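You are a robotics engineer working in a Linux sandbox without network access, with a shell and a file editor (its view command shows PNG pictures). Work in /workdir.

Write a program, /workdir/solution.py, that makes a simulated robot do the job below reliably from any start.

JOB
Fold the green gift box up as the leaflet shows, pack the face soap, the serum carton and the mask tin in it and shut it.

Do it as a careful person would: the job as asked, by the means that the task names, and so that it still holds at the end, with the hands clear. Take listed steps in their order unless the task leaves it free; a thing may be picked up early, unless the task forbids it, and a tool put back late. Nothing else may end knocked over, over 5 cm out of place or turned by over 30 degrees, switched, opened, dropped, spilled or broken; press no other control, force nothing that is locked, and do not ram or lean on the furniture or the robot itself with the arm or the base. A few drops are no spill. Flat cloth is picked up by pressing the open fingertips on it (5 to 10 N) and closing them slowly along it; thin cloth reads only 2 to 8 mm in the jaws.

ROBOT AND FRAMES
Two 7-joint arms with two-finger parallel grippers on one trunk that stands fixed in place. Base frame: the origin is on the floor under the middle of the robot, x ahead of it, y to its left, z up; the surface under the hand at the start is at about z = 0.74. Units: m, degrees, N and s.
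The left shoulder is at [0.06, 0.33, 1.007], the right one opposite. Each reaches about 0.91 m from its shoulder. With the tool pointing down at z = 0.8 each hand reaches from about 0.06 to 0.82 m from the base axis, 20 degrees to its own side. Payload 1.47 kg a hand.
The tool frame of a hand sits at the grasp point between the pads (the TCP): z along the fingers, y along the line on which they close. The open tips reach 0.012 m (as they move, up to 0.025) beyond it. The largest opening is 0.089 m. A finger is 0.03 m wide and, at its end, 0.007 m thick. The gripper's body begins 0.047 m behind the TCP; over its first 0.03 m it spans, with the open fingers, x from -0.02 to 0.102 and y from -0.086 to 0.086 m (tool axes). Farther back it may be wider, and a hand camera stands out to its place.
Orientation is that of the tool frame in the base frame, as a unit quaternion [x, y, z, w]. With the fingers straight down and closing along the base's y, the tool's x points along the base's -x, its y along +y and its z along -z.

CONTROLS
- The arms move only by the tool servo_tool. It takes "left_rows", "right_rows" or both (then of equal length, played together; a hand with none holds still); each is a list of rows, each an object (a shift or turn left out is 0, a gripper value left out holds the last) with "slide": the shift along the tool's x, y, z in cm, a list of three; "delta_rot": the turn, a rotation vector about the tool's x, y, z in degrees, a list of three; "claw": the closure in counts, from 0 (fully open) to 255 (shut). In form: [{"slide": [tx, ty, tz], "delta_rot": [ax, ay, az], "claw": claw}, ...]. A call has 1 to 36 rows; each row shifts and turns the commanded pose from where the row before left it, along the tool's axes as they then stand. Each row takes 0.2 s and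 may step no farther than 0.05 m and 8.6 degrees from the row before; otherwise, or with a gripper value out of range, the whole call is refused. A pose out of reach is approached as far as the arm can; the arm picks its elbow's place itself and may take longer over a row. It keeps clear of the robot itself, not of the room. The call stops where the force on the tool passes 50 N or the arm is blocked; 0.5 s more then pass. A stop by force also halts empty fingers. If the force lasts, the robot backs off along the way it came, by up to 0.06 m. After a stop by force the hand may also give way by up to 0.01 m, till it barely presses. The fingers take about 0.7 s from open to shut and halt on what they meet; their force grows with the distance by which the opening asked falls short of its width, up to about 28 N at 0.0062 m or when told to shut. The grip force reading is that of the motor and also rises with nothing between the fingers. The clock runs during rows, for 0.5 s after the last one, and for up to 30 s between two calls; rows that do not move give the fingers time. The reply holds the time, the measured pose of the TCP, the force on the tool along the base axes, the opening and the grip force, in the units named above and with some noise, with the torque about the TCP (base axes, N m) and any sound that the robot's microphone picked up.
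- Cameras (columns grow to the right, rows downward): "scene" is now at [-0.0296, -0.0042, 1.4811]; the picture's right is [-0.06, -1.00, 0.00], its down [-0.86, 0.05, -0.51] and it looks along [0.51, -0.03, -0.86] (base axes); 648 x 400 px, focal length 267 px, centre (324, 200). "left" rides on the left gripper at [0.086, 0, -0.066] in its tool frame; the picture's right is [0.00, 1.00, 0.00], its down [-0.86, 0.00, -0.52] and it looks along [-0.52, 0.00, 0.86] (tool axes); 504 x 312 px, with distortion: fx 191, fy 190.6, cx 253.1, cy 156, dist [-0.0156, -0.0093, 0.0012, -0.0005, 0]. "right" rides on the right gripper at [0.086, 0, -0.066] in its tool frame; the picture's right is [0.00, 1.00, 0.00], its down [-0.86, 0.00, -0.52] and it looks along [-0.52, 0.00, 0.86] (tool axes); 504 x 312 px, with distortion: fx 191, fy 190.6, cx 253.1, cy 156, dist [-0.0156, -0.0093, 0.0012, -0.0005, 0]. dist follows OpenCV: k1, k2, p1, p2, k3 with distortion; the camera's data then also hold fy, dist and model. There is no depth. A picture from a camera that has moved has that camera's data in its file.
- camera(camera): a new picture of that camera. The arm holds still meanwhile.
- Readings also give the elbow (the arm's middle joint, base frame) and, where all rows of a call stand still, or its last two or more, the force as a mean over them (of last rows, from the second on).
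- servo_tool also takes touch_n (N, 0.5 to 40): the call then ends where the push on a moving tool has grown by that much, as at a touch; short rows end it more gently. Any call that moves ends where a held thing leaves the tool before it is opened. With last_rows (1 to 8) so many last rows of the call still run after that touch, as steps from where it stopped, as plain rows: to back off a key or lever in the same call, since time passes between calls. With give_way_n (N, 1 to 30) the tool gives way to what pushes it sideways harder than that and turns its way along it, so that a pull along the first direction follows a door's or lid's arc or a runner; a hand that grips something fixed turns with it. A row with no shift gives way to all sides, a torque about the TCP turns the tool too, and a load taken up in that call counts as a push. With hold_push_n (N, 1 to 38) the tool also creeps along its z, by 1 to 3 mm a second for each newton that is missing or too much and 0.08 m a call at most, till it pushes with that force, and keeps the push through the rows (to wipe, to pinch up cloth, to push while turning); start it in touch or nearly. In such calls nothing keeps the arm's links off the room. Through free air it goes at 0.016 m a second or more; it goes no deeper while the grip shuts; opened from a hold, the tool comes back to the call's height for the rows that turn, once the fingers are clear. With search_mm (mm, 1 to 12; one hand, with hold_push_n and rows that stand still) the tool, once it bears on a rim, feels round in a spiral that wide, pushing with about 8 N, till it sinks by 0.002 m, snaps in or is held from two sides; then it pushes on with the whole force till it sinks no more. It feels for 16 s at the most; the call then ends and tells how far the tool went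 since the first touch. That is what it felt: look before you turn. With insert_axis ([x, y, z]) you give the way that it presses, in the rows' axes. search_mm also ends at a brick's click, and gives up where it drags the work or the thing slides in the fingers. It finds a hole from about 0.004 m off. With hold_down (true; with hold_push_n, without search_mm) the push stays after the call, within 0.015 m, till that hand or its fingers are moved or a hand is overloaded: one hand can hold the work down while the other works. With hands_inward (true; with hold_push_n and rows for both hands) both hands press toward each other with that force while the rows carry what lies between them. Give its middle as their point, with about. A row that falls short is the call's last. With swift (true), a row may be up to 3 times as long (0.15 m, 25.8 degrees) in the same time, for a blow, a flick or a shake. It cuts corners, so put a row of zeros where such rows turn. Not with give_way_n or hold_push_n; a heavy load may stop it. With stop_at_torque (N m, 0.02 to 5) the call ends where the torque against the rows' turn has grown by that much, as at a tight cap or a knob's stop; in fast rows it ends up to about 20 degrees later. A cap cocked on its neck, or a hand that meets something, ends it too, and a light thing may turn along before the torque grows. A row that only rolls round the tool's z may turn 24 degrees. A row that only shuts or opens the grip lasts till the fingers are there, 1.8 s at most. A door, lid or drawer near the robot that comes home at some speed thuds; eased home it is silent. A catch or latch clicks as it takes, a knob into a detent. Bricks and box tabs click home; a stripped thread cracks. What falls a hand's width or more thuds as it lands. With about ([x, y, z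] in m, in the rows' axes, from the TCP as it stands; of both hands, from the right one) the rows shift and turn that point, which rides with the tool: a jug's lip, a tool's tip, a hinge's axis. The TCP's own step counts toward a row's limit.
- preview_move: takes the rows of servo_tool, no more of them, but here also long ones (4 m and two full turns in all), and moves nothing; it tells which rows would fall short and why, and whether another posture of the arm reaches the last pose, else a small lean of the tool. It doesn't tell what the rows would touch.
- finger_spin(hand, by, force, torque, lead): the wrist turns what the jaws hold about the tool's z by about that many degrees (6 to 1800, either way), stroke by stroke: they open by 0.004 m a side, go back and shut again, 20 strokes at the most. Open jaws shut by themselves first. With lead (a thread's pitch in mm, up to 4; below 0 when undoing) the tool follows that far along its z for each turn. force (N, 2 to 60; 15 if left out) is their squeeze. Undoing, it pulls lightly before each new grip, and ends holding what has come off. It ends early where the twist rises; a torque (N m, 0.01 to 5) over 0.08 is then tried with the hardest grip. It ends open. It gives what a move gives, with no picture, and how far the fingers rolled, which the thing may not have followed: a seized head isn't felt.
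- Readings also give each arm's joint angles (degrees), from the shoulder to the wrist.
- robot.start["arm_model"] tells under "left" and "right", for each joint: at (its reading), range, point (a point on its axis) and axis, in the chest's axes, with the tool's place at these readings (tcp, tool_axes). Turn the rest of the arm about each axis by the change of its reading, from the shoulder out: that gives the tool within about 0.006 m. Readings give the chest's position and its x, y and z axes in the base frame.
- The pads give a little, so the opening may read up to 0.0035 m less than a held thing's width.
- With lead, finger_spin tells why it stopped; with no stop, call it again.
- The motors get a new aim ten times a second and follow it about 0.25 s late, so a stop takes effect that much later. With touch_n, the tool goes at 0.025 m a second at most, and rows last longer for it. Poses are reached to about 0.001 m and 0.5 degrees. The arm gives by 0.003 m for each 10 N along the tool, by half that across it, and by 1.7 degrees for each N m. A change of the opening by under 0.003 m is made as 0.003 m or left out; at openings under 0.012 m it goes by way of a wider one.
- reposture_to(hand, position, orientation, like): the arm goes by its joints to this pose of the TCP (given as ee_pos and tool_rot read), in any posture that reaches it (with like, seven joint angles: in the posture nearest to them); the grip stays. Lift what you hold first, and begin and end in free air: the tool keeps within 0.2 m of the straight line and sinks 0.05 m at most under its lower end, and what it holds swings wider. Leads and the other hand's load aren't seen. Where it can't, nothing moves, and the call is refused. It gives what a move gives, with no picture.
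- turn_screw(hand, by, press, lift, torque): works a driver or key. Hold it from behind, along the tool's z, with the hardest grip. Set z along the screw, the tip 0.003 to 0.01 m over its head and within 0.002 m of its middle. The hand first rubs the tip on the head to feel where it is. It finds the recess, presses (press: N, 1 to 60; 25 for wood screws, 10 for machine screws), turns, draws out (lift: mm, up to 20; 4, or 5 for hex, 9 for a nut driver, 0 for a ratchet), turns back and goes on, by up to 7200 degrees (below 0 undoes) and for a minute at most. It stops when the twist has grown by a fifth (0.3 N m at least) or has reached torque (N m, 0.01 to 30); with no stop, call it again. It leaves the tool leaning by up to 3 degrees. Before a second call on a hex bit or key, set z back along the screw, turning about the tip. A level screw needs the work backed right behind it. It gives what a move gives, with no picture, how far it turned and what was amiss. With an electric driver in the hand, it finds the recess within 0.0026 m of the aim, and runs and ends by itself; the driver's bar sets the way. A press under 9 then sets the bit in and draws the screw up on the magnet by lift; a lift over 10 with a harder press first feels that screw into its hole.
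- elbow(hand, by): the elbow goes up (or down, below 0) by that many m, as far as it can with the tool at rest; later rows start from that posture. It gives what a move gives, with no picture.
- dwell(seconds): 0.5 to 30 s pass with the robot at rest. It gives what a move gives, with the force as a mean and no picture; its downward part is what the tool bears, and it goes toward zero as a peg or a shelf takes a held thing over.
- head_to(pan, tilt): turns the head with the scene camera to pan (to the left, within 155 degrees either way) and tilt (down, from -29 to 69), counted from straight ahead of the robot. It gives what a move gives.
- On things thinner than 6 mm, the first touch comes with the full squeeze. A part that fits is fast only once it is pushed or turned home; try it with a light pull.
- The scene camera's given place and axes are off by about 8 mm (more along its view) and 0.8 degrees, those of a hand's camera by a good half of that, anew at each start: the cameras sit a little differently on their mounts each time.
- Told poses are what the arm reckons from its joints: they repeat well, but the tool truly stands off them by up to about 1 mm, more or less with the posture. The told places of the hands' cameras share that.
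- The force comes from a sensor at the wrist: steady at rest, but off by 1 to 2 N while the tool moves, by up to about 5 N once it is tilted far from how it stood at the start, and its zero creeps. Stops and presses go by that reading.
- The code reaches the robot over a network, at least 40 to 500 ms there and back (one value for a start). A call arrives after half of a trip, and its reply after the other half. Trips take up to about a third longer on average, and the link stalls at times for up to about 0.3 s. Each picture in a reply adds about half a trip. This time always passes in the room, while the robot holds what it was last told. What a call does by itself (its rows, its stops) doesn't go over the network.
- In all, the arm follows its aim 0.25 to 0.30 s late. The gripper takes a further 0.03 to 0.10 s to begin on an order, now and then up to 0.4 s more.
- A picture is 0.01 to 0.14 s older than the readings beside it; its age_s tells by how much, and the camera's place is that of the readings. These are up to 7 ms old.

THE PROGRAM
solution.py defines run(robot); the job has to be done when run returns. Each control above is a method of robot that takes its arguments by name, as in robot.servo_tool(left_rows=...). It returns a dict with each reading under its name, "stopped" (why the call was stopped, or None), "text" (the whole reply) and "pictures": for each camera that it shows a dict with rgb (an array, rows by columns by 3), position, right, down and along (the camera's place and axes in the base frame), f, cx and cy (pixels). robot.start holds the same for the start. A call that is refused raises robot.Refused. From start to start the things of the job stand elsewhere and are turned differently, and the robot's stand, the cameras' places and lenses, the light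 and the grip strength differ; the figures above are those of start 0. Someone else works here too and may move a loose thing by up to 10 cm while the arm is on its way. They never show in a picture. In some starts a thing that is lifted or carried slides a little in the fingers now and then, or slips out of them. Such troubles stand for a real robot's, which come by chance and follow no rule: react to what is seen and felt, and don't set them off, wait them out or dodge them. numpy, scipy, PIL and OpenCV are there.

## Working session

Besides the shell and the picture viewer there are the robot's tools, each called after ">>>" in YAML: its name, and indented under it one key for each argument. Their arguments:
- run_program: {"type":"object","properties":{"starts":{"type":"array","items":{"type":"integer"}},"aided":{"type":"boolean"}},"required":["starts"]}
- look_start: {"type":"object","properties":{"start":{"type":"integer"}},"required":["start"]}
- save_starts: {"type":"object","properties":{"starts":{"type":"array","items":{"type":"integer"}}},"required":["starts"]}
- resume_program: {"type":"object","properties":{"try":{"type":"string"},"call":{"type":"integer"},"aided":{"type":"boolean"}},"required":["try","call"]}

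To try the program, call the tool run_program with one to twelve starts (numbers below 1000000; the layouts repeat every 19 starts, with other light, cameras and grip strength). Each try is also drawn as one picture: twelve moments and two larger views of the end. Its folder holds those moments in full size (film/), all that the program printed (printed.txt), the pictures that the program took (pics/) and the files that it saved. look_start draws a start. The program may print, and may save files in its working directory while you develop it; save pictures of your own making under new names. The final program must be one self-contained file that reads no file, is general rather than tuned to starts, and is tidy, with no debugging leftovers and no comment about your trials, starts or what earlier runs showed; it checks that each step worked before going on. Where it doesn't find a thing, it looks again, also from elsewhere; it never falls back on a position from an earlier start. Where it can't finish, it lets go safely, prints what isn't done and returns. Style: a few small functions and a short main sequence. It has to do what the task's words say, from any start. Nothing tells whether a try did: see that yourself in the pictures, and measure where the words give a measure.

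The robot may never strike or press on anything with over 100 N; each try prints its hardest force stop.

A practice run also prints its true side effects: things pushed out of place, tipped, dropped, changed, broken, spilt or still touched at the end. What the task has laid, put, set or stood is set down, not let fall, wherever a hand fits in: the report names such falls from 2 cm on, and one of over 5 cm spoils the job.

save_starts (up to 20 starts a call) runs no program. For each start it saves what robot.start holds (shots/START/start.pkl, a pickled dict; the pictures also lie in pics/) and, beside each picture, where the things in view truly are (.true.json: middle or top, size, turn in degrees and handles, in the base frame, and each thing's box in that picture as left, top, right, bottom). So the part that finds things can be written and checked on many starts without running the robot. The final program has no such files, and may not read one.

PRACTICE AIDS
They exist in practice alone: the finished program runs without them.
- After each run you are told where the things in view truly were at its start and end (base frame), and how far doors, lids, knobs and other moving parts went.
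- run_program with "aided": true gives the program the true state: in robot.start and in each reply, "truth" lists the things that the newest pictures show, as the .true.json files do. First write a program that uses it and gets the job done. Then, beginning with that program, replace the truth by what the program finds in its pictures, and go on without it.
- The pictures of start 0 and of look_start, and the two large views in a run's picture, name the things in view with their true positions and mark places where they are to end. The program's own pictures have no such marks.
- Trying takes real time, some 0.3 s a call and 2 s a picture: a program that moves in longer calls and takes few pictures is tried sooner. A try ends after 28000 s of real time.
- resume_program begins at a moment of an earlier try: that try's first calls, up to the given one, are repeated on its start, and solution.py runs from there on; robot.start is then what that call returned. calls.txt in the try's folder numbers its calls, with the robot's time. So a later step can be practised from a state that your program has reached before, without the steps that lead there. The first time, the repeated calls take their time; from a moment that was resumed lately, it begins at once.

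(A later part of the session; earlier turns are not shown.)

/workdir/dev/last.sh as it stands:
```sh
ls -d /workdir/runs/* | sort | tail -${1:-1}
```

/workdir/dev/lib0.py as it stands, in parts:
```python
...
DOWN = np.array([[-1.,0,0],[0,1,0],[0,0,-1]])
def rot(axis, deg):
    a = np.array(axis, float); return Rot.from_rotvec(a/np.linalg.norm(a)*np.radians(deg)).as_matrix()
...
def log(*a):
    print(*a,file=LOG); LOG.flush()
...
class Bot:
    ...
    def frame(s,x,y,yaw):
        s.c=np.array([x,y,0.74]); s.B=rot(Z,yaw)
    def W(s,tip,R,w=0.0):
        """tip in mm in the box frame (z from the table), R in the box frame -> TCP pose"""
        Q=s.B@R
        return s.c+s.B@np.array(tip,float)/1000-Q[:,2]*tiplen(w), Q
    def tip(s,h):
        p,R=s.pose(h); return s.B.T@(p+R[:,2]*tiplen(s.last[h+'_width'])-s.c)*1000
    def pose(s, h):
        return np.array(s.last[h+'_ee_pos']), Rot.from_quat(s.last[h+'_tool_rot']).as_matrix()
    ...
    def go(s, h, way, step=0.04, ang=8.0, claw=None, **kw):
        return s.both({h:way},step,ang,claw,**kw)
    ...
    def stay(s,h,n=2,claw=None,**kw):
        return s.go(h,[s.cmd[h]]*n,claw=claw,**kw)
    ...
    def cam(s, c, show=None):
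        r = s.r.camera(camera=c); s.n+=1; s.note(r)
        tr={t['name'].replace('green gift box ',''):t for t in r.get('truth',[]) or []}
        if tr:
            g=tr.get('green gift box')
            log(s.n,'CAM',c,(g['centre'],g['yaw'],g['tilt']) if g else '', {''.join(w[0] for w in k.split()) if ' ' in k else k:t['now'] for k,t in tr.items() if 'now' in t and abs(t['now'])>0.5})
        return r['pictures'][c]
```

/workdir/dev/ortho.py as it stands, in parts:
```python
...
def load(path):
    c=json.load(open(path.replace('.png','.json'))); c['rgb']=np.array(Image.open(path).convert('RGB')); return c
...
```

```bash
cd /workdir; D=$(dev/last.sh); cut -c1-250 $D/log.txt
```

```text
1 L tip [30.1  0.9 12. ] err [ 0.2  0.9 -0. ] 0.4 F [ 0.4  0.2 -0.2] w 88.7 t 7.1 q [64, 15, -39, 141, 20, 28, 7]
2 L tip [30.  -0.7  3.1] err [ 0.  -0.7  8.1] 0.1 F [ 0.1 -0.1  0.3] w 88.7 t 9.1 q [63, 17, -37, 141, 23, 27, 6]
    stopped in row 7 (left hand): the force on the tool changed by as much as was asked; the commanded pose now lies on the row's line, as far along as the tool got
3 L tip [30.2 -0.8  2.7] err [ 0.2 -0.1 -0.4] 0.1 F [-5.8  0.8 14.1] w 89.2 t 11.4 q [63, 17, -37, 141, 23, 27, 6]
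4 R tip [-161.7  -65.3  112.6] err [  3.3 -65.3 104.6] 23.3 F [-0.1 -0.   0. ] w 0.0 t 15.8 q [104, 8, -38, 124, 7, 48, -50]
    right hand out of reach, approached as far as the arm can: row 18 (row 18: the arm would meet the other arm; short by 0.021 m and 8.0 degrees)
5 R tip [-163.2  -46.2   80.8] err [-0.7  1.7 -0.4] 0.3 F [0.1 0.  0. ] w 0.0 t 23.7 q 
6 R tip [-163.2  -27.9   47.9] err [ 0.3  2.6 -2. ] 0.3 F [0.2 0.3 0.1] w 0.0 t 31.7 q 
7 R tip [-166.2   -0.3   47.9] err [-1.2 -0.3 -0.4] 0.1 F [ 0.3  0.2 -0.1] w 0.0 t 32.9 q 
8 R tip [-164.1   -0.7   48.3] err [-19.   -0.6   0. ] 0.3 F [ 0.3  0.2 -0.1] w 0.0 t 39.1 q 
9 R tip [-164.1   -0.7   48.3] err [0. 0. 0.] 0.0 F [ 0.1  0.3 -0.1] w 0.0 t 40.5 q 
10 CAM scene ([0.405, 0.169, 0.741], 0.0, 0) {}
11 R tip [-163.2    0.2   48.6] err [-0.1  0.3  0.3] 0.4 F [ 0.1  0.4 -0.2] w 0.0 t 42.1 q 
12 CAM scene ([0.405, 0.169, 0.741], 0.0, 0) {}
13 R tip [-163.2    0.2   48.6] err [-0.2  0.3 -2.4] 0.4 F [-0.   0.3 -0.3] w 0.0 t 43.9 q 
14 CAM scene ([0.405, 0.169, 0.741], 0.0, 0) {}
15 R tip [-163.2    0.2   48.6] err [-0.4  0.3 -5. ] 0.4 F [-0.1  0.3 -0.1] w 0.0 t 45.9 q 
16 CAM scene ([0.405, 0.169, 0.741], 0.0, 0) {}
17 R tip [-163.2    0.2   48.6] err [-0.9  0.3 -8.6] 0.4 F [-0.   0.4 -0.2] w 0.0 t 48.5 q 
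18 CAM scene ([0.405, 0.169, 0.741], 0.0, 0) {}
19 R tip [-163.2    0.2   48.6] err [ -1.8   0.3 -12.9] 0.4 F [-0.1  0.3 -0.4] w 0.0 t 51.2 q 
20 CAM scene ([0.405, 0.169, 0.741], 0.0, 0) {}
21 R tip [-163.2    0.2   48.6] err [ -3.2   0.3 -17.1] 0.4 F [-0.1  0.4 -0.2] w 0.0 t 54.5 q 
22 CAM scene ([0.405, 0.169, 0.741], 0.0, 0) {}
23 R tip [-163.2    0.2   48.6] err [ -6.9   0.3 -25.2] 0.4 F [-0.   0.3 -0.3] w 0.0 t 58.8 q 
24 CAM scene ([0.405, 0.169, 0.741], 0.0, 0) {}
25 R tip [-163.2    0.2   48.6] err [-12.    0.3 -32.5] 0.4 F [-0.1  0.4 -0.4] w 0.0 t 63.8 q 
26 CAM scene ([0.406, 0.169, 0.741], 0.0, 0) {}
27 R tip [-163.2    0.2   48.6] err [-18.3   0.3 -38.8] 0.4 F [-0.2  0.4 -0.3] w 0.0 t 69.6 q 
28 CAM scene ([0.406, 0.169, 0.741], 0.0, 0) {}
29 R tip [-1.65e+02  1.00e-01  4.07e+01] err [0.1 0.1 0.7] 0.4 F [-0.   0.3 -0.2] w 0.0 t 71.2 q 
30 CAM scene ([0.406, 0.169, 0.741], 0.0, 0) {}
31 CAM scene ([0.406, 0.169, 0.741], 0.0, 0) {}
```

```bash
cd /workdir/dev; cat >> lib0.py <<'EOF'
def RL(lean=0,roll=0,yaw=0): return rot(Z,yaw)@rot(Y,roll)@rot(X,-lean)@rot(Z,90)@DOWN
def RR(lean=0,roll=0,yaw=0): return rot(Z,yaw)@rot(Y,roll)@rot(X,lean)@rot(Z,-90)@DOWN
np.set_printoptions(suppress=True)
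EOF
cat > e4.py <<'EOF'
def run(robot):
    b = Bot(robot); b.frame(0.4041,0.169,-0.5); W=b.W; b.verbose=2
    L=RL(30); R=RR(0)
    b.go('left', [W((20,20,200),DOWN),W((20,20,150),L),W((20,20,20),L,0.0887)])
    b.go('left', [W((20,20,-5),L,0.0887)],step=0.002,touch_n=4)
    b.stay('left',8,hold_push_n=15,hold_down=True)
    V=-20
    b.go('right', [W((-150,-250,150),DOWN),W((-165,V,100),R),W((-165,V,8),R)],claw=255)
    b.verbose=1
    b.go('right', [W((-165,V,-5),R)],step=0.001,touch_n=3)
    z=b.tip('right')[2]+0.4
    if z>5: return
    b.go('right', [W((-165,V,z),R)])
    b.go('right', [W((-145,V,z),R)],step=0.001,touch_n=3)
    b.stay('right',3)
    u0=b.tip('right')[0]
    b.cam('scene')
    for a in (0,3,6,10,15,20,30,40,50):
        t=np.radians(a)
        b.go('right', [W((u0+0.8+51*(1-np.cos(t)),V,z+51*np.sin(t)),R)]*3,step=0.002)
        b.cam('scene')
    b.go('right', [W((-165,V,40),R)]*3,step=0.01)
    b.cam('scene')
    robot.dwell(seconds=10)
    b.cam('scene')
EOF
cat lib0.py e4.py > ../solution.py
```

```text
(no output)
```

>>> run_program:
  starts: [0]
  aided: true

```text
start 0: the program ran to its end; ended at 55 s after 31 calls; force stops 0; side effects: giftbox is still touched; picture: runs/006_start0/film.png
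truly, at the start (base frame, m): green gift box middle [0.404, 0.169, 0.741], turned 0.0 degrees; face soap middle [0.313, -0.203, 0.754], turned -78.0 degrees; green gift box inside top [0.404, 0.171, 0.743], turned 0.0 degrees; serum carton middle [0.398, -0.194, 0.755], turned -89.0 degrees; mask tin middle [0.482, -0.184, 0.754], turned -84.0 degrees; gift box leaflet middle [0.73, 0.128, 0.873], turned -95.0 degrees; green gift box right side middle [0.526, 0.168, 0.741], turned to 0.0 degrees (shut 90.0, open 0.0); green gift box right back ear middle [0.527, 0.28, 0.741], turned to 0.0 degrees (shut 90.0, open 0.0); green gift box right front ear middle [0.525, 0.056, 0.741], turned to -0.0 degrees (shut 90.0, open 0.0); green gift box back wall middle [0.405, 0.281, 0.741], turned to -0.0 degrees (shut 90.0, open 0.0); white goods tray middle [0.398, -0.194, 0.745], turned -84.0 degrees; green gift box right lid wing middle [0.518, 0.391, 0.741], turned to 0.0 degrees (shut 90.0, open 0.0); green gift box front wall middle [0.403, 0.057, 0.741], turned to -0.0 degrees (shut 90.0, open 0.0); green gift box lid middle [0.406, 0.388, 0.741], turned to 0.0 degrees (shut 90.0, open 0.0); green gift box wall top middle [0.403, 0.028, 0.741], turned to -0.0 degrees (shut 90.0, open 0.0); towel middle [0.622, -0.438, 0.761], its own corners [[0.533, -0.406, 0.743], [0.656, -0.481, 0.743], [0.767, -0.458, 0.743], [0.54, -0.37, 0.743]], 26% lying open
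truly, at the end (base frame, m): green gift box middle [0.405, 0.168, 0.741], turned 0.0 degrees; green gift box inside top [0.405, 0.17, 0.743], turned 0.0 degrees; serum carton middle [0.398, -0.194, 0.755], turned -89.0 degrees; mask tin middle [0.482, -0.184, 0.754], turned -84.0 degrees; green gift box left side middle [0.282, 0.169, 0.741], turned to 0.0 degrees (shut 90.0, open 0.0); green gift box back wall middle [0.405, 0.281, 0.741], turned to 0.0 degrees (shut 90.0, open 0.0); green gift box right side middle [0.527, 0.167, 0.742], turned to 0.0 degrees (shut 90.0, open 0.0); green gift box left front ear middle [0.282, 0.057, 0.742], turned to 0.0 degrees (shut 90.0, open 0.0); green gift box right back ear middle [0.527, 0.279, 0.742], turned to 0.1 degrees (shut 90.0, open 0.0); green gift box front wall middle [0.404, 0.056, 0.741], turned to -0.0 degrees (shut 90.0, open 0.0); green gift box left back ear middle [0.283, 0.281, 0.742], turned to 0.1 degrees (shut 90.0, open 0.0); green gift box wall top middle [0.404, 0.027, 0.742], turned to -0.0 degrees (shut 90.0, open 0.0); green gift box right front ear middle [0.526, 0.055, 0.742], turned to -0.0 degrees (shut 90.0, open 0.0); green gift box lid middle [0.406, 0.388, 0.741], turned to -0.0 degrees (shut 90.0, open 0.0); green gift box inner wall middle [0.403, -0.001, 0.742], turned to -0.0 degrees (shut 90.0, open 0.0); green gift box right lid wing middle [0.518, 0.39, 0.741], turned to 0.0 degrees (shut 90.0, open 0.0)
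truly, parts that move: green gift box right side turns from 90 (shut) to 0 (open) degrees: 0 at the start, 0 to 0 on the way, 0 at the end; green gift box right back ear turns from 90 (shut) to 0 (open) degrees: 0 at the start, 0 to 0.1 on the way, 0.1 at the end; green gift box right front ear turns from 90 (shut) to 0 (open) degrees: -0 at the start, -0 to -0 on the way, -0 at the end; green gift box back wall turns from 90 (shut) to 0 (open) degrees: -0 at the start, -0 to -0 on the way, 0 at the end; green gift box right lid wing turns from 90 (shut) to 0 (open) degrees: 0 at the start, 0 to 0 on the way, 0 at the end; green gift box front wall turns from 90 (shut) to 0 (open) degrees: -0 at the start, -0 to -0 on the way, -0 at the end; green gift box lid turns from 90 (shut) to 0 (open) degrees: 0 at the start, 0 to 0 on the way, -0 at the end; green gift box wall top turns from 90 (shut) to 0 (open) degrees: -0 at the start, -0 to -0 on the way, -0 at the end
```

```bash
cd /workdir; D=$(dev/last.sh); cut -c1-200 $D/log.txt
```

```text
1 L tip [20.  19.6 20.6] err [ 0.1 -0.4  0.5] 0.5 F [-0.2 -0.3  0.1] w 88.7 t 4.7 q [109, -36, -109, 149, -12, 19, -81]
2 L tip [20.  19.7 10.2] err [ 0.1 -0.3 15.2] 0.2 F [-0.4  0.1  0.3] w 88.7 t 6.8 q [112, -37, -112, 149, -13, 17, -81]
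    stopped in row 7 (left hand): the force on the tool changed by as much as was asked; the commanded pose now lies on the row's line, as far along as the tool got
3 L tip [21.5 18.9  9.2] err [ 1.5 -0.9 -1. ] 0.2 F [-2.8  3.7 15.8] w 89.2 t 9.1 q [113, -37, -112, 149, -13, 17, -81]
4 R tip [-165.   -20.3    8.1] err [-0.  -0.2  0.1] 0.2 F [ 0.3  0.1 -0.2] w 0.0 t 14.5 q [101, 29, -32, 117, 24, 39, -37]
5 R tip [-165.7  -20.1   -0.1] err [-0.7 -0.   4.9] 0.2 F [-0.1  0.1  0. ] w 0.0 t 17.1 q 
    stopped in row 10 (right hand): the force on the tool changed by as much as was asked; the commanded pose now lies on the row's line, as far along as the tool got
6 R tip [-164.3  -20.     0.2] err [ 0.7  0.1 -0.1] 0.2 F [0.1 0.1 0. ] w 0.0 t 18.1 q 
7 R tip [-152.   -19.5    2.2] err [-7.   0.6  1.9] 0.2 F [-0.5 -1.   3.5] w 0.0 t 21.6 q 
    stopped in row 14 (right hand): the force on the tool changed by as much as was asked; the commanded pose now lies on the row's line, as far along as the tool got
8 R tip [-152.   -19.5    2.3] err [0.  0.  0.1] 0.0 F [-0.3 -0.9  3.4] w 0.0 t 22.9 q 
9 CAM scene ([0.404, 0.169, 0.741], 0.0, 0) {}
10 R tip [-151.9  -19.7    1.5] err [-0.7  0.1  1.2] 0.6 F [-1.1 -1.1  6.1] w 0.0 t 24.8 q 
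11 CAM scene ([0.404, 0.169, 0.741], 0.0, 0) {}
12 R tip [-151.8  -19.6    2.3] err [-0.7  0.2 -0.7] 0.6 F [-0.3  0.8  2.6] w 0.0 t 26.6 q 
13 CAM scene ([0.405, 0.169, 0.741], 0.0, 0) {}
14 R tip [-151.2  -20.9    3.5] err [-0.3 -1.1 -2.1] 0.4 F [0.2 0.1 0. ] w 0.0 t 28.4 q 
15 CAM scene ([0.405, 0.169, 0.741], 0.0, 0) {}
16 R tip [-150.5  -19.4    9.2] err [-0.1  0.6  0. ] 0.4 F [-0.1 -0.  -0.1] w 0.0 t 30.4 q 
17 CAM scene ([0.405, 0.169, 0.741], 0.0, 0) {}
18 R tip [-149.6  -19.3   13.3] err [-0.1  0.7 -0.2] 0.4 F [0.1 0.2 0. ] w 0.0 t 32.4 q 
19 CAM scene ([0.405, 0.169, 0.741], 0.0, 0) {}
20 R tip [-148.3  -19.7   17.8] err [-0.2  0.3  0.1] 0.4 F [-0.   0.2 -0.1] w 0.0 t 34.5 q 
21 CAM scene ([0.405, 0.169, 0.741], 0.0, 0) {}
22 R tip [-144.9  -19.    25.6] err [-0.5  1.  -0.2] 0.4 F [-0.   0.3  0. ] w 0.0 t 37.0 q 
23 CAM scene ([0.405, 0.168, 0.741], 0.0, 0) {}
24 R tip [-139.5  -19.8   33.3] err [-0.2  0.3  0.2] 0.4 F [ 0.2  0.3 -0.1] w 0.0 t 39.4 q 
25 CAM scene ([0.405, 0.168, 0.741], 0.0, 0) {}
26 R tip [-132.8  -19.3   39.5] err [0.2 0.7 0.1] 0.4 F [-0.   0.3  0. ] w 0.0 t 41.8 q 
27 CAM scene ([0.405, 0.168, 0.741], 0.0, 0) {}
28 R tip [-165.2  -19.5   39.9] err [-0.2  0.6 -0.1] 0.4 F [0.1 0.3 0.1] w 0.0 t 44.0 q 
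29 CAM scene ([0.405, 0.168, 0.741], 0.0, 0) {}
30 CAM scene ([0.405, 0.168, 0.741], 0.0, 0) {}
```

```bash
cd /workdir/dev; python3 -c "
import json,numpy as np
bp=np.load('boxposes.npy')
for i in range(19): print(i,len(json.load(open(f'../shots/{i}/pics/000_scene.true.json'))['things']),np.round(bp[i]*[1,1,57.2958],4))
"; cat > e5.py <<'EOF'
def run(robot):
    b = Bot(robot); b.frame(0.4041,0.169,-0.5); W=b.W; b.verbose=0
    b.go('right', [W((0,-220,150),DOWN),W((0,-225,100),RR())],claw=255)
    for name,R in [('r%d'%a,RR(0,a)) for a in (0,10,20,30,45,-20,-45)]+[('l%d'%a,RR(a,0)) for a in (10,20,30,45)]:
        b.go('right', [W((0,-225,40),R),W((0,-225,18),R)])
        b.go('right', [W((0,-225,-5),R)],step=0.001,touch_n=2)
        b.stay('right',2)
        log(name,np.round(b.tip('right'),2),b.last['right_ft_force'],np.round(Rot.from_matrix(b.pose('right')[1]@(b.B@R).T).as_rotvec(degrees=True),2))
        b.go('right', [W((0,-225,40),R)])
    b.go('right', [W((0,-300,200),RR())])
    b.verbose=1
    L=RL(30)
    b.go('left', [W((20,20,200),DOWN),W((20,20,150),L),W((20,20,20),L,0.0887)])
    b.go('left', [W((20,20,-5),L,0.0887)],step=0.002,touch_n=4)
    b.stay('left',8,hold_push_n=15,hold_down=True)
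    V=-30; R=RR(0,-10); w=0.0444
    def F(u,z): return W(np.array([u,V,z])+R[:,1]*22.2*np.sign(R[0,1]),R,w)
    b.go('right', [W((-150,-250,150),RR()),F(-155,100),F(-155,8)],claw=128)
    b.go('right', [F(-155,-5)],step=0.001,touch_n=3)
    z=b.tip('right')[2]-22.2*np.sin(np.radians(10))+0.3
    log('z',z)
    b.go('right', [F(-155,z)])
    b.go('right', [F(-140,z)],step=0.001,touch_n=3)
    b.stay('right',3)
    u0=b.tip('right')[0]-22.2*np.cos(np.radians(10))
    log('u0',u0)
    for a in (0,3,6,10,15,20,30,40,50):
        t=np.radians(a)
        b.go('right', [F(u0+0.8+51*(1-np.cos(t)),z+51*np.sin(t))]*3,step=0.002)
        b.cam('scene')
    b.go('right', [F(-165,40)]*3,step=0.01)
    b.cam('scene')
    robot.dwell(seconds=10)
    b.cam('scene')
    robot.head_to(pan=150,tilt=0)
EOF
cat lib0.py e5.py > ../solution.py
```

```text
0 16 [ 0.4041  0.169  -0.4734]
1 16 [ 0.462   0.2577 13.2415]
2 16 [0.5653 0.2123 6.4235]
3 16 [ 0.439   0.1482 -8.7603]
4 16 [ 0.4928  0.2269 19.2229]
5 16 [0.3883 0.2592 0.3042]
6 16 [0.4012 0.088  7.7756]
7 15 [0.5126 0.1127 0.1053]
8 16 [0.4036 0.2109 7.7828]
9 16 [0.5074 0.128  3.5887]
10 16 [ 0.45    0.153  33.2644]
11 16 [0.3957 0.2046 8.5774]
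12 16 [  0.3973   0.253  -14.3082]
13 16 [ 0.3988  0.2574 19.6687]
14 16 [ 0.4495  0.2788 15.4619]
15 16 [  0.4613   0.164  -19.2156]
16 16 [0.4469 0.1104 0.4167]
17 16 [ 0.4126  0.2626 -9.0648]
18 16 [  0.4674   0.2765 -14.0112]
```

>>> run_program:
  starts: [0]
  aided: true

```text
start 0: the program ran to its end; ended at 147 s after 77 calls; force stops 0; side effects: giftbox is still touched; picture: runs/007_start0/film.png
truly, at the start (base frame, m): green gift box middle [0.404, 0.169, 0.741], turned 0.0 degrees; face soap middle [0.313, -0.203, 0.754], turned -78.0 degrees; green gift box inside top [0.404, 0.171, 0.743], turned 0.0 degrees; serum carton middle [0.398, -0.194, 0.755], turned -89.0 degrees; mask tin middle [0.482, -0.184, 0.754], turned -84.0 degrees; gift box leaflet middle [0.73, 0.128, 0.873], turned -95.0 degrees; green gift box right side middle [0.526, 0.168, 0.741], turned to 0.0 degrees (shut 90.0, open 0.0); green gift box right back ear middle [0.527, 0.28, 0.741], turned to 0.0 degrees (shut 90.0, open 0.0); green gift box right front ear middle [0.525, 0.056, 0.741], turned to -0.0 degrees (shut 90.0, open 0.0); green gift box back wall middle [0.405, 0.281, 0.741], turned to -0.0 degrees (shut 90.0, open 0.0); white goods tray middle [0.398, -0.194, 0.745], turned -84.0 degrees; green gift box right lid wing middle [0.518, 0.391, 0.741], turned to 0.0 degrees (shut 90.0, open 0.0); green gift box front wall middle [0.403, 0.057, 0.741], turned to -0.0 degrees (shut 90.0, open 0.0); green gift box lid middle [0.406, 0.388, 0.741], turned to 0.0 degrees (shut 90.0, open 0.0); green gift box wall top middle [0.403, 0.028, 0.741], turned to -0.0 degrees (shut 90.0, open 0.0); towel middle [0.622, -0.438, 0.761], its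 own corners [[0.533, -0.406, 0.743], [0.656, -0.481, 0.743], [0.767, -0.458, 0.743], [0.54, -0.37, 0.743]], 26% lying open
truly, at the end (base frame, m): green gift box middle [0.405, 0.168, 0.741], turned 0.0 degrees; green gift box inside top [0.405, 0.17, 0.743], turned 0.0 degrees; serum carton middle [0.398, -0.194, 0.755], turned -89.0 degrees; mask tin middle [0.482, -0.184, 0.754], turned -84.0 degrees; green gift box left side middle [0.282, 0.169, 0.742], turned to 0.0 degrees (shut 90.0, open 0.0); green gift box back wall middle [0.406, 0.28, 0.741], turned to 0.0 degrees (shut 90.0, open 0.0); green gift box right side middle [0.527, 0.167, 0.742], turned to 0.0 degrees (shut 90.0, open 0.0); green gift box left front ear middle [0.282, 0.057, 0.742], turned to -0.0 degrees (shut 90.0, open 0.0); green gift box right back ear middle [0.528, 0.279, 0.742], turned to 0.1 degrees (shut 90.0, open 0.0); green gift box front wall middle [0.404, 0.056, 0.741], turned to -0.0 degrees (shut 90.0, open 0.0); green gift box left back ear middle [0.284, 0.281, 0.742], turned to 0.1 degrees (shut 90.0, open 0.0); green gift box wall top middle [0.404, 0.027, 0.742], turned to -0.0 degrees (shut 90.0, open 0.0); green gift box right front ear middle [0.526, 0.055, 0.742], turned to -0.0 degrees (shut 90.0, open 0.0); green gift box lid middle [0.406, 0.387, 0.742], turned to -0.0 degrees (shut 90.0, open 0.0); green gift box inner wall middle [0.403, -0.001, 0.742], turned to -0.0 degrees (shut 90.0, open 0.0); green gift box right lid wing middle [0.518, 0.39, 0.742], turned to 0.0 degrees (shut 90.0, open 0.0)
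truly, parts that move: green gift box right side turns from 90 (shut) to 0 (open) degrees: 0 at the start, 0 to 0 on the way, 0 at the end; green gift box right back ear turns from 90 (shut) to 0 (open) degrees: 0 at the start, 0 to 0.1 on the way, 0.1 at the end; green gift box right front ear turns from 90 (shut) to 0 (open) degrees: -0 at the start, -0 to -0 on the way, -0 at the end; green gift box back wall turns from 90 (shut) to 0 (open) degrees: -0 at the start, -0 to -0 on the way, 0 at the end; green gift box right lid wing turns from 90 (shut) to 0 (open) degrees: 0 at the start, 0 to 0 on the way, 0 at the end; green gift box front wall turns from 90 (shut) to 0 (open) degrees: -0 at the start, -0 to -0 on the way, -0 at the end; green gift box lid turns from 90 (shut) to 0 (open) degrees: 0 at the start, 0 to 0 on the way, -0 at the end; green gift box wall top turns from 90 (shut) to 0 (open) degrees: -0 at the start, -0 to -0 on the way, -0 at the end
```

```bash
cd /workdir; D=$(dev/last.sh); grep -v "stopped in row" $D/log.txt | cut -c1-200 
```

```text
r0 [  -0.34 -225.35   -0.2 ] [0.1, 0.1, 0.0] [-0.08  0.24  0.18]
r10 [   0.45 -225.04    0.67] [0.3, 0.1, 0.4] [ 0.26 -0.1  -0.25]
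r20 [  -0.57 -224.76    1.46] [0.5, 0.1, 0.6] [-0.22 -0.11  0.21]
r30 [  -0.22 -224.93    1.94] [1.0, 0.3, 0.6] [ 0.21 -0.18  0.02]
r45 [  -0.44 -224.93    3.45] [1.3, 0.6, 0.6] [-0.13  0.26 -0.24]
r-20 [   0.83 -224.92    1.47] [-0.4, 0.6, -0.5] [-0.21  0.04  0.3 ]
r-45 [  -0.29 -225.48    3.6 ] [-0.6, 1.3, -0.5] [ 0.1  -0.08 -0.16]
l10 [  -0.21 -225.7     2.57] [0.1, -0.1, -0.3] [-0.1   0.04  0.02]
l20 [  -0.06 -224.22    5.22] [0.2, 0.1, -0.7] [ 0.28  0.03 -0.15]
l30 [   0.07 -225.19    7.47] [0.2, 0.1, -1.2] [-0.08  0.16  0.21]
l45 [  -0.3  -224.59   10.78] [0.2, 0.4, -1.3] [ 0.   -0.19 -0.1 ]
47 L tip [19.6 19.2 20.2] err [-0.3 -0.8  0.1] 0.3 F [ 0.1 -0.4 -0.2] w 88.7 t 97.2 q 
48 L tip [20.1 19.7 10.2] err [ 0.1 -0.3 15.2] 0.2 F [-0.1 -0.3  0.6] w 88.7 t 99.3 q 
49 L tip [21.4 19.   9.3] err [ 1.4 -0.8 -0.9] 0.4 F [-3.7  5.9 15.5] w 89.6 t 101.6 q 
50 R tip [-132.4  -30.3   12.5] err [ 0.8 -0.3  0.6] 0.3 F [-0.   0.4 -0.5] w 44.9 t 105.6 q 
51 R tip [-133.7  -29.6    4.8] err [-0.5  0.3  5.9] 0.3 F [-0.1  0.5 -0.1] w 44.4 t 108.3 q 
z 1.1963233416834054
52 R tip [-133.3  -29.9    5. ] err [-0.   0.2 -0.1] 0.6 F [-0.3  0.1 -0.5] w 44.9 t 109.2 q 
53 R tip [-127.3  -30.1    4.7] err [-9.1  0.1 -0.4] 0.4 F [-0.2  0.3 -0.3] w 44.9 t 111.4 q 
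54 R tip [-127.3  -30.1    4.8] err [0.  0.  0.1] 0.0 F [-0.3  0.3 -0.3] w 44.9 t 112.8 q 
u0 -149.16263981566314
55 R tip [-126.5  -29.9    4.9] err [ 0.1  0.1 -0.2] 0.3 F [-0.4  0.2 -0.4] w 44.9 t 114.1 q 
56 CAM scene ([0.405, 0.168, 0.741], 0.0, 0) {}
57 R tip [-126.7  -30.     8.4] err [-0.2 -0.   0.6] 0.3 F [-0.2  0.4 -0.4] w 44.9 t 116.0 q 
58 CAM scene ([0.405, 0.168, 0.741], 0.0, 0) {}
59 R tip [-126.   -30.5   10.5] err [ 0.3 -0.5  0.1] 0.3 F [-0.1  0.2 -0.3] w 44.9 t 117.8 q 
60 CAM scene ([0.405, 0.168, 0.741], 0.0, 0) {}
61 R tip [-125.3  -30.3   14.6] err [ 0.5 -0.3  0.7] 0.3 F [-0.3  0.2 -0.5] w 44.9 t 119.6 q 
62 CAM scene ([0.405, 0.168, 0.741], 0.0, 0) {}
63 R tip [-124.5  -30.5   18.8] err [ 0.3 -0.6  0.5] 0.3 F [-0.3  0.3 -0.5] w 44.9 t 121.6 q 
64 CAM scene ([0.405, 0.168, 0.741], 0.0, 0) {}
65 R tip [-123.2  -30.5   23.1] err [ 0.3 -0.6  0.6] 0.3 F [-0.2  0.1 -0.4] w 44.9 t 123.6 q 
66 CAM scene ([0.405, 0.168, 0.741], 0.0, 0) {}
67 R tip [-119.4  -29.8   31. ] err [0.3 0.1 0.4] 0.3 F [-0.3  0.2 -0.4] w 44.9 t 126.0 q 
68 CAM scene ([0.405, 0.168, 0.741], 0.0, 0) {}
69 R tip [-114.3  -30.6   38.8] err [ 0.3 -0.6  0.9] 0.3 F [-0.4  0.3 -0.4] w 44.9 t 128.5 q 
70 CAM scene ([0.405, 0.168, 0.741], 0.0, 0) {}
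71 R tip [-108.1  -30.5   44.8] err [ 0.2 -0.6  0.6] 0.3 F [-0.2  0.3 -0.3] w 44.9 t 130.9 q 
72 CAM scene ([0.405, 0.168, 0.741], 0.0, 0) {}
73 R tip [-142.6  -30.    44.1] err [ 0.6 -0.1  0.2] 0.3 F [-0.3  0.3 -0.2] w 44.4 t 133.1 q 
74 CAM scene ([0.405, 0.168, 0.741], 0.0, 0) {}
75 CAM scene ([0.405, 0.168, 0.741], 0.0, 0) {}
```

```bash
cd /workdir/dev; cat > e6.py <<'EOF'
def run(robot):
    b = Bot(robot); b.frame(0.4041,0.169,-0.5); W=b.W; b.verbose=1
    V=-30; R=RR(0,-10); w=0.0444
    def F(u,z): return W(np.array([u,V,z])+R[:,1]*22.2*np.sign(R[0,1]),R,w)
    z=1.2
    for u in np.arange(-150,-143,1.0):
        b.go('right', [F(u,z)]*4)
        log('  u',u)
        if b.last['right_ft_force'][0]<-6: break
    u0=u
    for a in (3,6,10,15,20,30,40,50):
        t=np.radians(a)
        b.go('right', [F(u0+51*(1-np.cos(t)),z+51*np.sin(t))]*3,step=0.002)
        b.cam('scene')
    b.go('right', [F(-165,40)]*3,step=0.01)
    b.cam('scene')
    robot.dwell(seconds=10)
    b.cam('scene')
EOF
cat lib0.py e6.py > ../solution.py
```

```text
(no output)
```

>>> resume_program:
  try: "007_start0"
  call: 52
  aided: true

```text
start 0: the program ran to its end; ended at 150 s after 27 calls; force stops 0; side effects: giftbox is still touched; picture: runs/008_start0/film.png
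truly, at the start (base frame, m): green gift box middle [0.404, 0.169, 0.741], turned 0.0 degrees; face soap middle [0.313, -0.203, 0.754], turned -78.0 degrees; green gift box inside top [0.404, 0.171, 0.743], turned 0.0 degrees; serum carton middle [0.398, -0.194, 0.755], turned -89.0 degrees; mask tin middle [0.482, -0.184, 0.754], turned -84.0 degrees; gift box leaflet middle [0.73, 0.128, 0.873], turned -95.0 degrees; green gift box right side middle [0.526, 0.168, 0.741], turned to 0.0 degrees (shut 90.0, open 0.0); green gift box right back ear middle [0.527, 0.28, 0.741], turned to 0.0 degrees (shut 90.0, open 0.0); green gift box right front ear middle [0.525, 0.056, 0.741], turned to -0.0 degrees (shut 90.0, open 0.0); green gift box back wall middle [0.405, 0.281, 0.741], turned to -0.0 degrees (shut 90.0, open 0.0); white goods tray middle [0.398, -0.194, 0.745], turned -84.0 degrees; green gift box right lid wing middle [0.518, 0.391, 0.741], turned to 0.0 degrees (shut 90.0, open 0.0); green gift box front wall middle [0.403, 0.057, 0.741], turned to -0.0 degrees (shut 90.0, open 0.0); green gift box lid middle [0.406, 0.388, 0.741], turned to 0.0 degrees (shut 90.0, open 0.0); green gift box wall top middle [0.403, 0.028, 0.741], turned to -0.0 degrees (shut 90.0, open 0.0); towel middle [0.622, -0.438, 0.761], its own corners [[0.533, -0.406, 0.743], [0.656, -0.481, 0.743], [0.767, -0.458, 0.743], [0.54, -0.37, 0.743]], 26% lying open
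truly, at the end (base frame, m): green gift box middle [0.405, 0.168, 0.741], turned 0.0 degrees; green gift box inside top [0.405, 0.17, 0.743], turned 0.0 degrees; serum carton middle [0.398, -0.194, 0.755], turned -89.0 degrees; mask tin middle [0.482, -0.184, 0.754], turned -84.0 degrees; green gift box left side middle [0.283, 0.169, 0.741], turned to 0.0 degrees (shut 90.0, open 0.0); green gift box back wall middle [0.406, 0.28, 0.741], turned to 0.0 degrees (shut 90.0, open 0.0); green gift box right side middle [0.527, 0.167, 0.742], turned to 0.0 degrees (shut 90.0, open 0.0); green gift box left front ear middle [0.282, 0.057, 0.742], turned to 0.0 degrees (shut 90.0, open 0.0); green gift box right back ear middle [0.528, 0.279, 0.742], turned to 0.1 degrees (shut 90.0, open 0.0); green gift box front wall middle [0.404, 0.056, 0.741], turned to -0.0 degrees (shut 90.0, open 0.0); green gift box left back ear middle [0.284, 0.281, 0.742], turned to 0.1 degrees (shut 90.0, open 0.0); green gift box wall top middle [0.404, 0.027, 0.742], turned to -0.0 degrees (shut 90.0, open 0.0); green gift box right front ear middle [0.526, 0.055, 0.742], turned to -0.0 degrees (shut 90.0, open 0.0); green gift box lid middle [0.406, 0.387, 0.742], turned to -0.0 degrees (shut 90.0, open 0.0); green gift box inner wall middle [0.403, -0.001, 0.742], turned to -0.0 degrees (shut 90.0, open 0.0); green gift box right lid wing middle [0.518, 0.39, 0.742], turned to 0.0 degrees (shut 90.0, open 0.0)
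truly, parts that move: green gift box right side turns from 90 (shut) to 0 (open) degrees: 0 at the start, 0 to 0 on the way, 0 at the end; green gift box right back ear turns from 90 (shut) to 0 (open) degrees: 0 at the start, 0 to 0.1 on the way, 0.1 at the end; green gift box right front ear turns from 90 (shut) to 0 (open) degrees: -0 at the start, -0 to -0 on the way, -0 at the end; green gift box back wall turns from 90 (shut) to 0 (open) degrees: -0 at the start, -0 to -0 on the way, 0 at the end; green gift box right lid wing turns from 90 (shut) to 0 (open) degrees: 0 at the start, 0 to 0 on the way, 0 at the end; green gift box front wall turns from 90 (shut) to 0 (open) degrees: -0 at the start, -0 to -0 on the way, -0 at the end; green gift box lid turns from 90 (shut) to 0 (open) degrees: 0 at the start, 0 to 0 on the way, -0 at the end; green gift box wall top turns from 90 (shut) to 0 (open) degrees: -0 at the start, -0 to -0 on the way, -0 at the end
```

```bash
cd /workdir; D=$(dev/last.sh); grep -v "stopped in row" $D/log.txt | cut -c1-200 
```

```text
1 R tip [-128.1  -30.4    5.3] err [ 0.1 -0.5  0.2] 0.3 F [-0.3  0.3 -0.3] w 44.9 t 110.7 q 
  u -150.0
2 R tip [-127.1  -30.4    5.2] err [ 0.1 -0.4  0.1] 0.3 F [-0.3  0.3 -0.4] w 44.9 t 112.2 q 
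  u -149.0
3 R tip [-125.5  -30.7    5.5] err [ 0.7 -0.7  0.4] 0.3 F [-0.3  0.3 -0.4] w 44.9 t 113.8 q 
  u -148.0
4 R tip [-124.4  -30.4    5.6] err [ 0.8 -0.5  0.5] 0.3 F [-0.6  0.2 -0.3] w 44.9 t 115.3 q 
  u -147.0
5 R tip [-123.6  -30.4    6.4] err [ 0.6 -0.5  1.3] 0.3 F [-1.1  0.4  0.8] w 44.9 t 116.9 q 
  u -146.0
6 R tip [-123.2  -30.2    7. ] err [-0.1 -0.3  1.8] 0.4 F [-1.7 -0.5  2.9] w 44.9 t 118.4 q 
  u -145.0
7 R tip [-122.6  -29.9    7. ] err [-0.5 -0.   1.8] 0.2 F [-2.8 -1.   4.1] w 45.2 t 120.0 q 
  u -144.0
8 R tip [-121.4  -30.2    7.5] err [ 0.5 -0.2 -0.4] 0.4 F [-0.3  0.5 -0.2] w 44.9 t 121.5 q 
9 CAM scene ([0.405, 0.168, 0.741], 0.0, 0) {}
10 R tip [-121.6  -30.5   10.7] err [ 0.1 -0.5  0.2] 0.4 F [-0.4  0.2 -0.4] w 44.9 t 123.3 q 
11 CAM scene ([0.405, 0.168, 0.741], 0.0, 0) {}
12 R tip [-120.1  -30.5   14. ] err [ 1.1 -0.6 -0.1] 0.4 F [-0.4  0.3 -0.5] w 44.9 t 125.2 q 
13 CAM scene ([0.405, 0.168, 0.741], 0.0, 0) {}
14 R tip [-119.5  -30.7   18.8] err [ 0.8 -0.8  0.4] 0.4 F [-0.6  0.4 -0.4] w 44.9 t 127.2 q 
15 CAM scene ([0.405, 0.168, 0.741], 0.0, 0) {}
16 R tip [-117.9  -30.8   23.4] err [ 1.  -0.9  0.8] 0.4 F [-0.4  0.6 -0.4] w 44.9 t 129.2 q 
17 CAM scene ([0.405, 0.168, 0.741], 0.0, 0) {}
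18 R tip [-114.5  -30.5   31.7] err [ 0.7 -0.5  1. ] 0.4 F [-0.5  0.4 -0.3] w 44.9 t 131.7 q 
19 CAM scene ([0.405, 0.168, 0.741], 0.0, 0) {}
20 R tip [-109.4  -30.6   38.5] err [ 0.7 -0.7  0.5] 0.4 F [-0.3  0.4 -0.4] w 44.9 t 134.2 q 
21 CAM scene ([0.405, 0.168, 0.741], 0.0, 0) {}
22 R tip [-102.6  -30.2   44.8] err [ 1.2 -0.2  0.5] 0.4 F [-0.3  0.4 -0.5] w 44.9 t 136.7 q 
23 CAM scene ([0.405, 0.168, 0.741], 0.0, 0) {}
24 R tip [-141.9  -30.4   44.2] err [ 1.1 -0.5  0.2] 0.4 F [-0.3  0.5 -0.3] w 44.9 t 138.9 q 
25 CAM scene ([0.405, 0.168, 0.741], 0.0, 0) {}
26 CAM scene ([0.405, 0.168, 0.741], 0.0, 0) {}
```

```bash
cd /workdir/dev; cat > e7.py <<'EOF'
def run(robot):
    b = Bot(robot); b.frame(0.405,0.168,-0.5); W=b.W; b.verbose=0
    V=-30
    def trial(name,R,claw,w,off,press):
        def F(u,z): return W(np.array([u,V,z])-R@np.array(off),R,w)
        def at(): return b.tip('right')+b.B.T@b.pose('right')[1]@np.array(off)
        b.go('right', [W((-170,V,60),R,w)],claw=claw)
        b.go('right', [F(-153,10)]*3)
        b.go('right', [F(-153,-5)],step=0.001,touch_n=2)
        z=at()[2]-press
        log(name,'z',round(z,2))
        for u in np.arange(-150,-142,1.0):
            b.go('right', [F(u,z)]*3)
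            log('  u',u,np.round(at(),1),b.last['right_ft_force'])
            if b.last['right_ft_force'][0]<-7 or at()[2]>z+press+1.8: break
        if at()[2]<z+press+1.8:
            for a in (3,6,10,15,20):
                t=np.radians(a)
                b.go('right', [F(u+51*(1-np.cos(t)),z+51*np.sin(t))]*2,step=0.002)
                log('  a',a,np.round(at(),1),b.last['right_ft_force'])
                if a in(6,20): b.cam('scene')
        b.go('right', [F(-165,20)],step=0.01)
        b.cam('scene')
    trial('inner',RR(0,-3),0,0.0887,(0,-44.3*np.sign(RR()[0,1]),0),0.4)
    trial('narrow',DOWN,255,0,(-15.5,0,0),0.4)
    trial('narrow+4',rot(Y,4)@DOWN,255,0,(-15.5,0,0),0.4)
    trial('outer+10',RR(0,10),255,0,(0,5*np.sign(RR()[0,1]),0),0.4)
    robot.head_to(pan=150,tilt=0)
    b.go('right', [W((-150,-300,250),RR(-40))]); b.cam('scene')
EOF
cat lib0.py e7.py > ../solution.py
```

```text
(no output)
```

>>> resume_program:
  try: "007_start0"
  call: 52
  aided: true

```text
start 0: the program ran to its end; ended at 223 s after 83 calls; force stops 0; side effects: giftbox is still touched; picture: runs/009_start0/film.png
truly, at the start (base frame, m): green gift box middle [0.404, 0.169, 0.741], turned 0.0 degrees; face soap middle [0.313, -0.203, 0.754], turned -78.0 degrees; green gift box inside top [0.404, 0.171, 0.743], turned 0.0 degrees; serum carton middle [0.398, -0.194, 0.755], turned -89.0 degrees; mask tin middle [0.482, -0.184, 0.754], turned -84.0 degrees; gift box leaflet middle [0.73, 0.128, 0.873], turned -95.0 degrees; green gift box right side middle [0.526, 0.168, 0.741], turned to 0.0 degrees (shut 90.0, open 0.0); green gift box right back ear middle [0.527, 0.28, 0.741], turned to 0.0 degrees (shut 90.0, open 0.0); green gift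 box right front ear middle [0.525, 0.056, 0.741], turned to -0.0 degrees (shut 90.0, open 0.0); green gift box back wall middle [0.405, 0.281, 0.741], turned to -0.0 degrees (shut 90.0, open 0.0); white goods tray middle [0.398, -0.194, 0.745], turned -84.0 degrees; green gift box right lid wing middle [0.518, 0.391, 0.741], turned to 0.0 degrees (shut 90.0, open 0.0); green gift box front wall middle [0.403, 0.057, 0.741], turned to -0.0 degrees (shut 90.0, open 0.0); green gift box lid middle [0.406, 0.388, 0.741], turned to 0.0 degrees (shut 90.0, open 0.0); green gift box wall top middle [0.403, 0.028, 0.741], turned to -0.0 degrees (shut 90.0, open 0.0); towel middle [0.622, -0.438, 0.761], its own corners [[0.533, -0.406, 0.743], [0.656, -0.481, 0.743], [0.767, -0.458, 0.743], [0.54, -0.37, 0.743]], 26% lying open
truly, at the end (base frame, m): green gift box middle [0.41, 0.167, 0.741], turned 0.0 degrees; face soap middle [0.313, -0.203, 0.754], turned -78.0 degrees; green gift box inside top [0.41, 0.168, 0.743], turned 0.0 degrees; serum carton middle [0.398, -0.194, 0.755], turned -89.0 degrees; mask tin middle [0.482, -0.184, 0.754], turned -84.0 degrees; green gift box back wall middle [0.409, 0.279, 0.741], turned to 0.1 degrees (shut 90.0, open 0.0); green gift box right side middle [0.532, 0.167, 0.742], turned to 0.1 degrees (shut 90.0, open 0.0); green gift box front wall middle [0.41, 0.054, 0.742], turned to 0.0 degrees (shut 90.0, open 0.0); green gift box left side middle [0.288, 0.166, 0.741], turned to 0.0 degrees (shut 90.0, open 0.0); green gift box left back ear middle [0.287, 0.278, 0.742], turned to 0.0 degrees (shut 90.0, open 0.0); green gift box wall top middle [0.41, 0.026, 0.742], turned to 0.0 degrees (shut 90.0, open 0.0); green gift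 box right front ear middle [0.532, 0.055, 0.742], turned to -0.0 degrees (shut 90.0, open 0.0); green gift box left front ear middle [0.288, 0.054, 0.742], turned to -0.0 degrees (shut 90.0, open 0.0); gift box leaflet middle [0.73, 0.128, 0.873], turned -95.0 degrees; white goods tray middle [0.398, -0.194, 0.745], turned -84.0 degrees
truly, parts that move: green gift box right side turns from 90 (shut) to 0 (open) degrees: 0 at the start, 0 to 0.1 on the way, 0.1 at the end; green gift box right back ear turns from 90 (shut) to 0 (open) degrees: 0 at the start, 0 to 0 on the way, 0 at the end; green gift box right front ear turns from 90 (shut) to 0 (open) degrees: -0 at the start, -0 to -0 on the way, -0 at the end; green gift box back wall turns from 90 (shut) to 0 (open) degrees: -0 at the start, -0 to 0.1 on the way, 0.1 at the end; green gift box right lid wing turns from 90 (shut) to 0 (open) degrees: 0 at the start, 0 to 0 on the way, 0 at the end; green gift box front wall turns from 90 (shut) to 0 (open) degrees: -0 at the start, -0 to -0 on the way, 0 at the end; green gift box lid turns from 90 (shut) to 0 (open) degrees: 0 at the start, 0 to 0 on the way, -0 at the end; green gift box wall top turns from 90 (shut) to 0 (open) degrees: -0 at the start, -0 to -0 on the way, 0 at the end
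```

```bash
cd /workdir; D=$(dev/last.sh); grep -v "stopped in row" $D/log.txt | cut -c1-200 
```

```text
inner z -0.29
  u -150.0 [-149.7  -29.6    0.2] [-0.1, 0.3, -0.1]
  u -149.0 [-149.2  -29.5    0.2] [-1.1, 0.1, 1.8]
  u -148.0 [-148.2  -29.4    0.4] [-0.1, -0.2, 0.4]
  u -147.0 [-147.7  -29.2    0.2] [-1.4, 0.3, 2.0]
  u -146.0 [-147.2  -29.8    0.4] [-3.2, 0.1, 0.8]
  u -145.0 [-147.2  -29.8    0.3] [-3.4, 0.2, 0.9]
  u -144.0 [-147.   -29.8    0.2] [-4.9, -0.1, 1.3]
  u -143.0 [-146.7  -30.1    0.3] [-6.2, -0.4, 1.8]
  a 3 [-146.   -30.7    0.8] [-4.9, -0.5, -0.6]
  a 6 [-145.5  -30.7    2.9] [-4.5, -0.6, -1.3]
14 CAM scene ([0.406, 0.168, 0.741], 0.0, 0) {'ls': 3.3}
  a 10 [-145.1  -30.8    6.4] [-4.2, -0.2, -2.1]
  a 15 [-138.   -29.1   14.4] [-0.3, 0.3, -0.1]
  a 20 [-140.3  -30.    17.9] [-0.1, 0.3, -0.2]
18 CAM scene ([0.407, 0.167, 0.741], 0.0, 0) {}
20 CAM scene ([0.407, 0.167, 0.741], 0.0, 0) {}
narrow z -0.33
  u -150.0 [-150.   -30.2   -0.1] [-0.8, 0.7, 1.8]
  u -149.0 [-150.   -30.2   -0.1] [-1.9, 0.4, 2.9]
  u -148.0 [-148.9  -30.1   -0.2] [-2.0, 0.4, 2.8]
  u -147.0 [-147.8  -30.7   -0.3] [-2.0, 0.4, 2.9]
  u -146.0 [-146.6  -30.5    0.1] [-2.2, 0.3, 3.0]
  u -145.0 [-145.3  -29.8   -0.1] [-2.3, -0.4, 3.5]
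  u -144.0 [-145.1  -29.8   -0.1] [-2.1, 0.3, 3.1]
  u -143.0 [-145.   -29.7   -0.2] [-3.6, 0.0, 3.4]
  a 3 [-145.   -30.3    0.7] [-2.7, 1.3, 0.0]
  a 6 [-145.   -30.8    2.9] [-2.8, 0.5, -1.4]
34 CAM scene ([0.407, 0.167, 0.741], 0.0, 0) {'ls': 2.7}
  a 10 [-143.   -30.4    8.4] [-0.2, 0.2, 0.0]
  a 15 [-141.3  -30.1   12.4] [-0.2, 0.3, -0.1]
  a 20 [-140.1  -29.6   16.8] [-0.3, 0.2, -0.1]
38 CAM scene ([0.407, 0.167, 0.741], 0.0, 0) {'ls': 1.1}
40 CAM scene ([0.407, 0.167, 0.741], 0.0, 0) {'ls': 1.1}
narrow+4 z -0.5
  u -150.0 [-150.1  -29.8   -0.1] [-0.8, 1.1, 2.3]
  u -149.0 [-149.   -30.3    0. ] [-0.2, 0.1, 0.5]
  u -148.0 [-148.6  -29.8    0. ] [-1.5, 0.4, 2.5]
  u -147.0 [-146.6  -30.2   -0.1] [-0.2, 0.2, 0.0]
  u -146.0 [-145.6  -30.1    0. ] [-0.2, 0.3, 0.1]
  u -145.0 [-145.1  -30.    -0.1] [-1.5, 0.2, 2.2]
  u -144.0 [-145.1  -30.    -0.2] [-2.7, 0.8, 0.7]
  u -143.0 [-145.   -30.    -0.3] [-3.9, 0.5, 0.9]
  a 3 [-145.   -30.5    1. ] [-3.2, 1.2, 0.1]
  a 6 [-144.7  -30.8    3.1] [-3.0, 0.6, -1.3]
54 CAM scene ([0.407, 0.167, 0.741], 0.0, 0) {'ls': 4.1}
  a 10 [-142.1  -30.1    8.3] [-0.3, 0.2, 0.1]
  a 15 [-141.7  -30.5   12.5] [-0.2, 0.4, 0.0]
  a 20 [-140.9  -30.4   17.3] [-0.2, 0.2, 0.1]
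58 CAM scene ([0.407, 0.167, 0.741], 0.0, 0) {'ls': 0.9}
60 CAM scene ([0.407, 0.167, 0.741], 0.0, 0) {'ls': 0.9}
outer+10 z -0.39
  u -150.0 [-149.8  -30.3   -0.4] [-1.2, 0.2, 2.7]
  u -149.0 [-148.8  -30.5   -0.1] [0.1, 0.1, 0.6]
  u -148.0 [-147.3  -29.6   -0.2] [-0.3, 0.1, 0.3]
  u -147.0 [-147.2  -29.6   -0.2] [-1.9, 0.5, 0.2]
  u -146.0 [-147.   -29.6   -0.2] [-3.4, 0.2, 0.7]
  u -145.0 [-147.   -29.6   -0.2] [-4.7, -0.1, 1.1]
  u -144.0 [-146.9  -29.8   -0.4] [-5.9, -0.2, 1.5]
  u -143.0 [-146.8  -29.8   -0.4] [-5.8, -0.4, 1.4]
  a 3 [-146.6  -29.7    0.7] [-5.3, 0.4, -0.5]
  a 6 [-143.2  -31.     4.8] [-6.9, 0.0, -1.1]
74 CAM scene ([0.41, 0.167, 0.741], 0.0, 0) {'ls': 5.7}
  a 10 [-142.7  -31.2    7.5] [-6.1, -0.3, -2.1]
  a 15 [-136.6  -30.    14. ] [0.1, 0.1, 0.3]
  a 20 [-140.5  -30.1   17.8] [0.3, 0.3, 0.0]
78 CAM scene ([0.41, 0.167, 0.741], 0.0, 0) {}
80 CAM scene ([0.41, 0.167, 0.741], 0.0, 0) {}
82 CAM scene ([0.41, 0.167, 0.741], 0.0, 0) {}
```

```bash
cd /workdir/dev; cat > e8.py <<'EOF'
def run(robot):
    b = Bot(robot); b.frame(0.405,0.168,-0.5); W=b.W; b.verbose=0
    b.go('right', [W((-170,-30,60),RR())])
    b.stay('left',8,hold_push_n=32,hold_down=True); log('hold',b.last['left_ft_force'])
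    V=-20
    def trial(name,R,claw,w,off,top,comp=8):
        b.cam('scene'); g=b.T['green gift box']; b.frame(*g['centre'][:2],-0.5)
        def F(u,z): return W(np.array([u,V,z])-R@np.array(off),R,w)
        def at(): return b.tip('right')+b.B.T@b.pose('right')[1]@np.array(off)
        b.go('right', [W((-170,V,60),R,w)],claw=claw)
        b.go('right', [F(-155,10)]*3)
        b.go('right', [F(-155,-5)],step=0.001,touch_n=2)
        z=at()[2]-0.5
        u=-147.5+comp
        b.go('right', [F(-155,z),F(u,z)],step=0.003)
        log(name,'z',round(z,2),np.round(at(),1),b.last['right_ft_force'])
        b.go('right', [F(u+51*(1-np.cos(t)),z+51*np.sin(t)) for t in np.radians(np.linspace(0,top,7)[1:])])
        log('  a',np.round(at(),1),b.last['right_ft_force'])
        b.cam('scene')
        b.go('right', [F(-170,20)],step=0.01)
        b.cam('scene')
    trial('narrow+4',rot(Y,4)@DOWN,255,0,(-15.5,0,0),20)
    trial('inner',RR(0,-3),0,0.0887,(0,-44.3*np.sign(RR()[0,1]),0),20)
    trial('outer+10',RR(0,10),255,0,(0,5*np.sign(RR()[0,1]),0),20)
    trial('narrow+10',rot(Y,10)@DOWN,255,0,(-15.5,0,0),35)
    robot.head_to(pan=150,tilt=0)
    b.go('right', [W((-150,-300,250),RR(-40))]); b.cam('scene')
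EOF
cat lib0.py e8.py > ../solution.py
```

```text
(no output)
```

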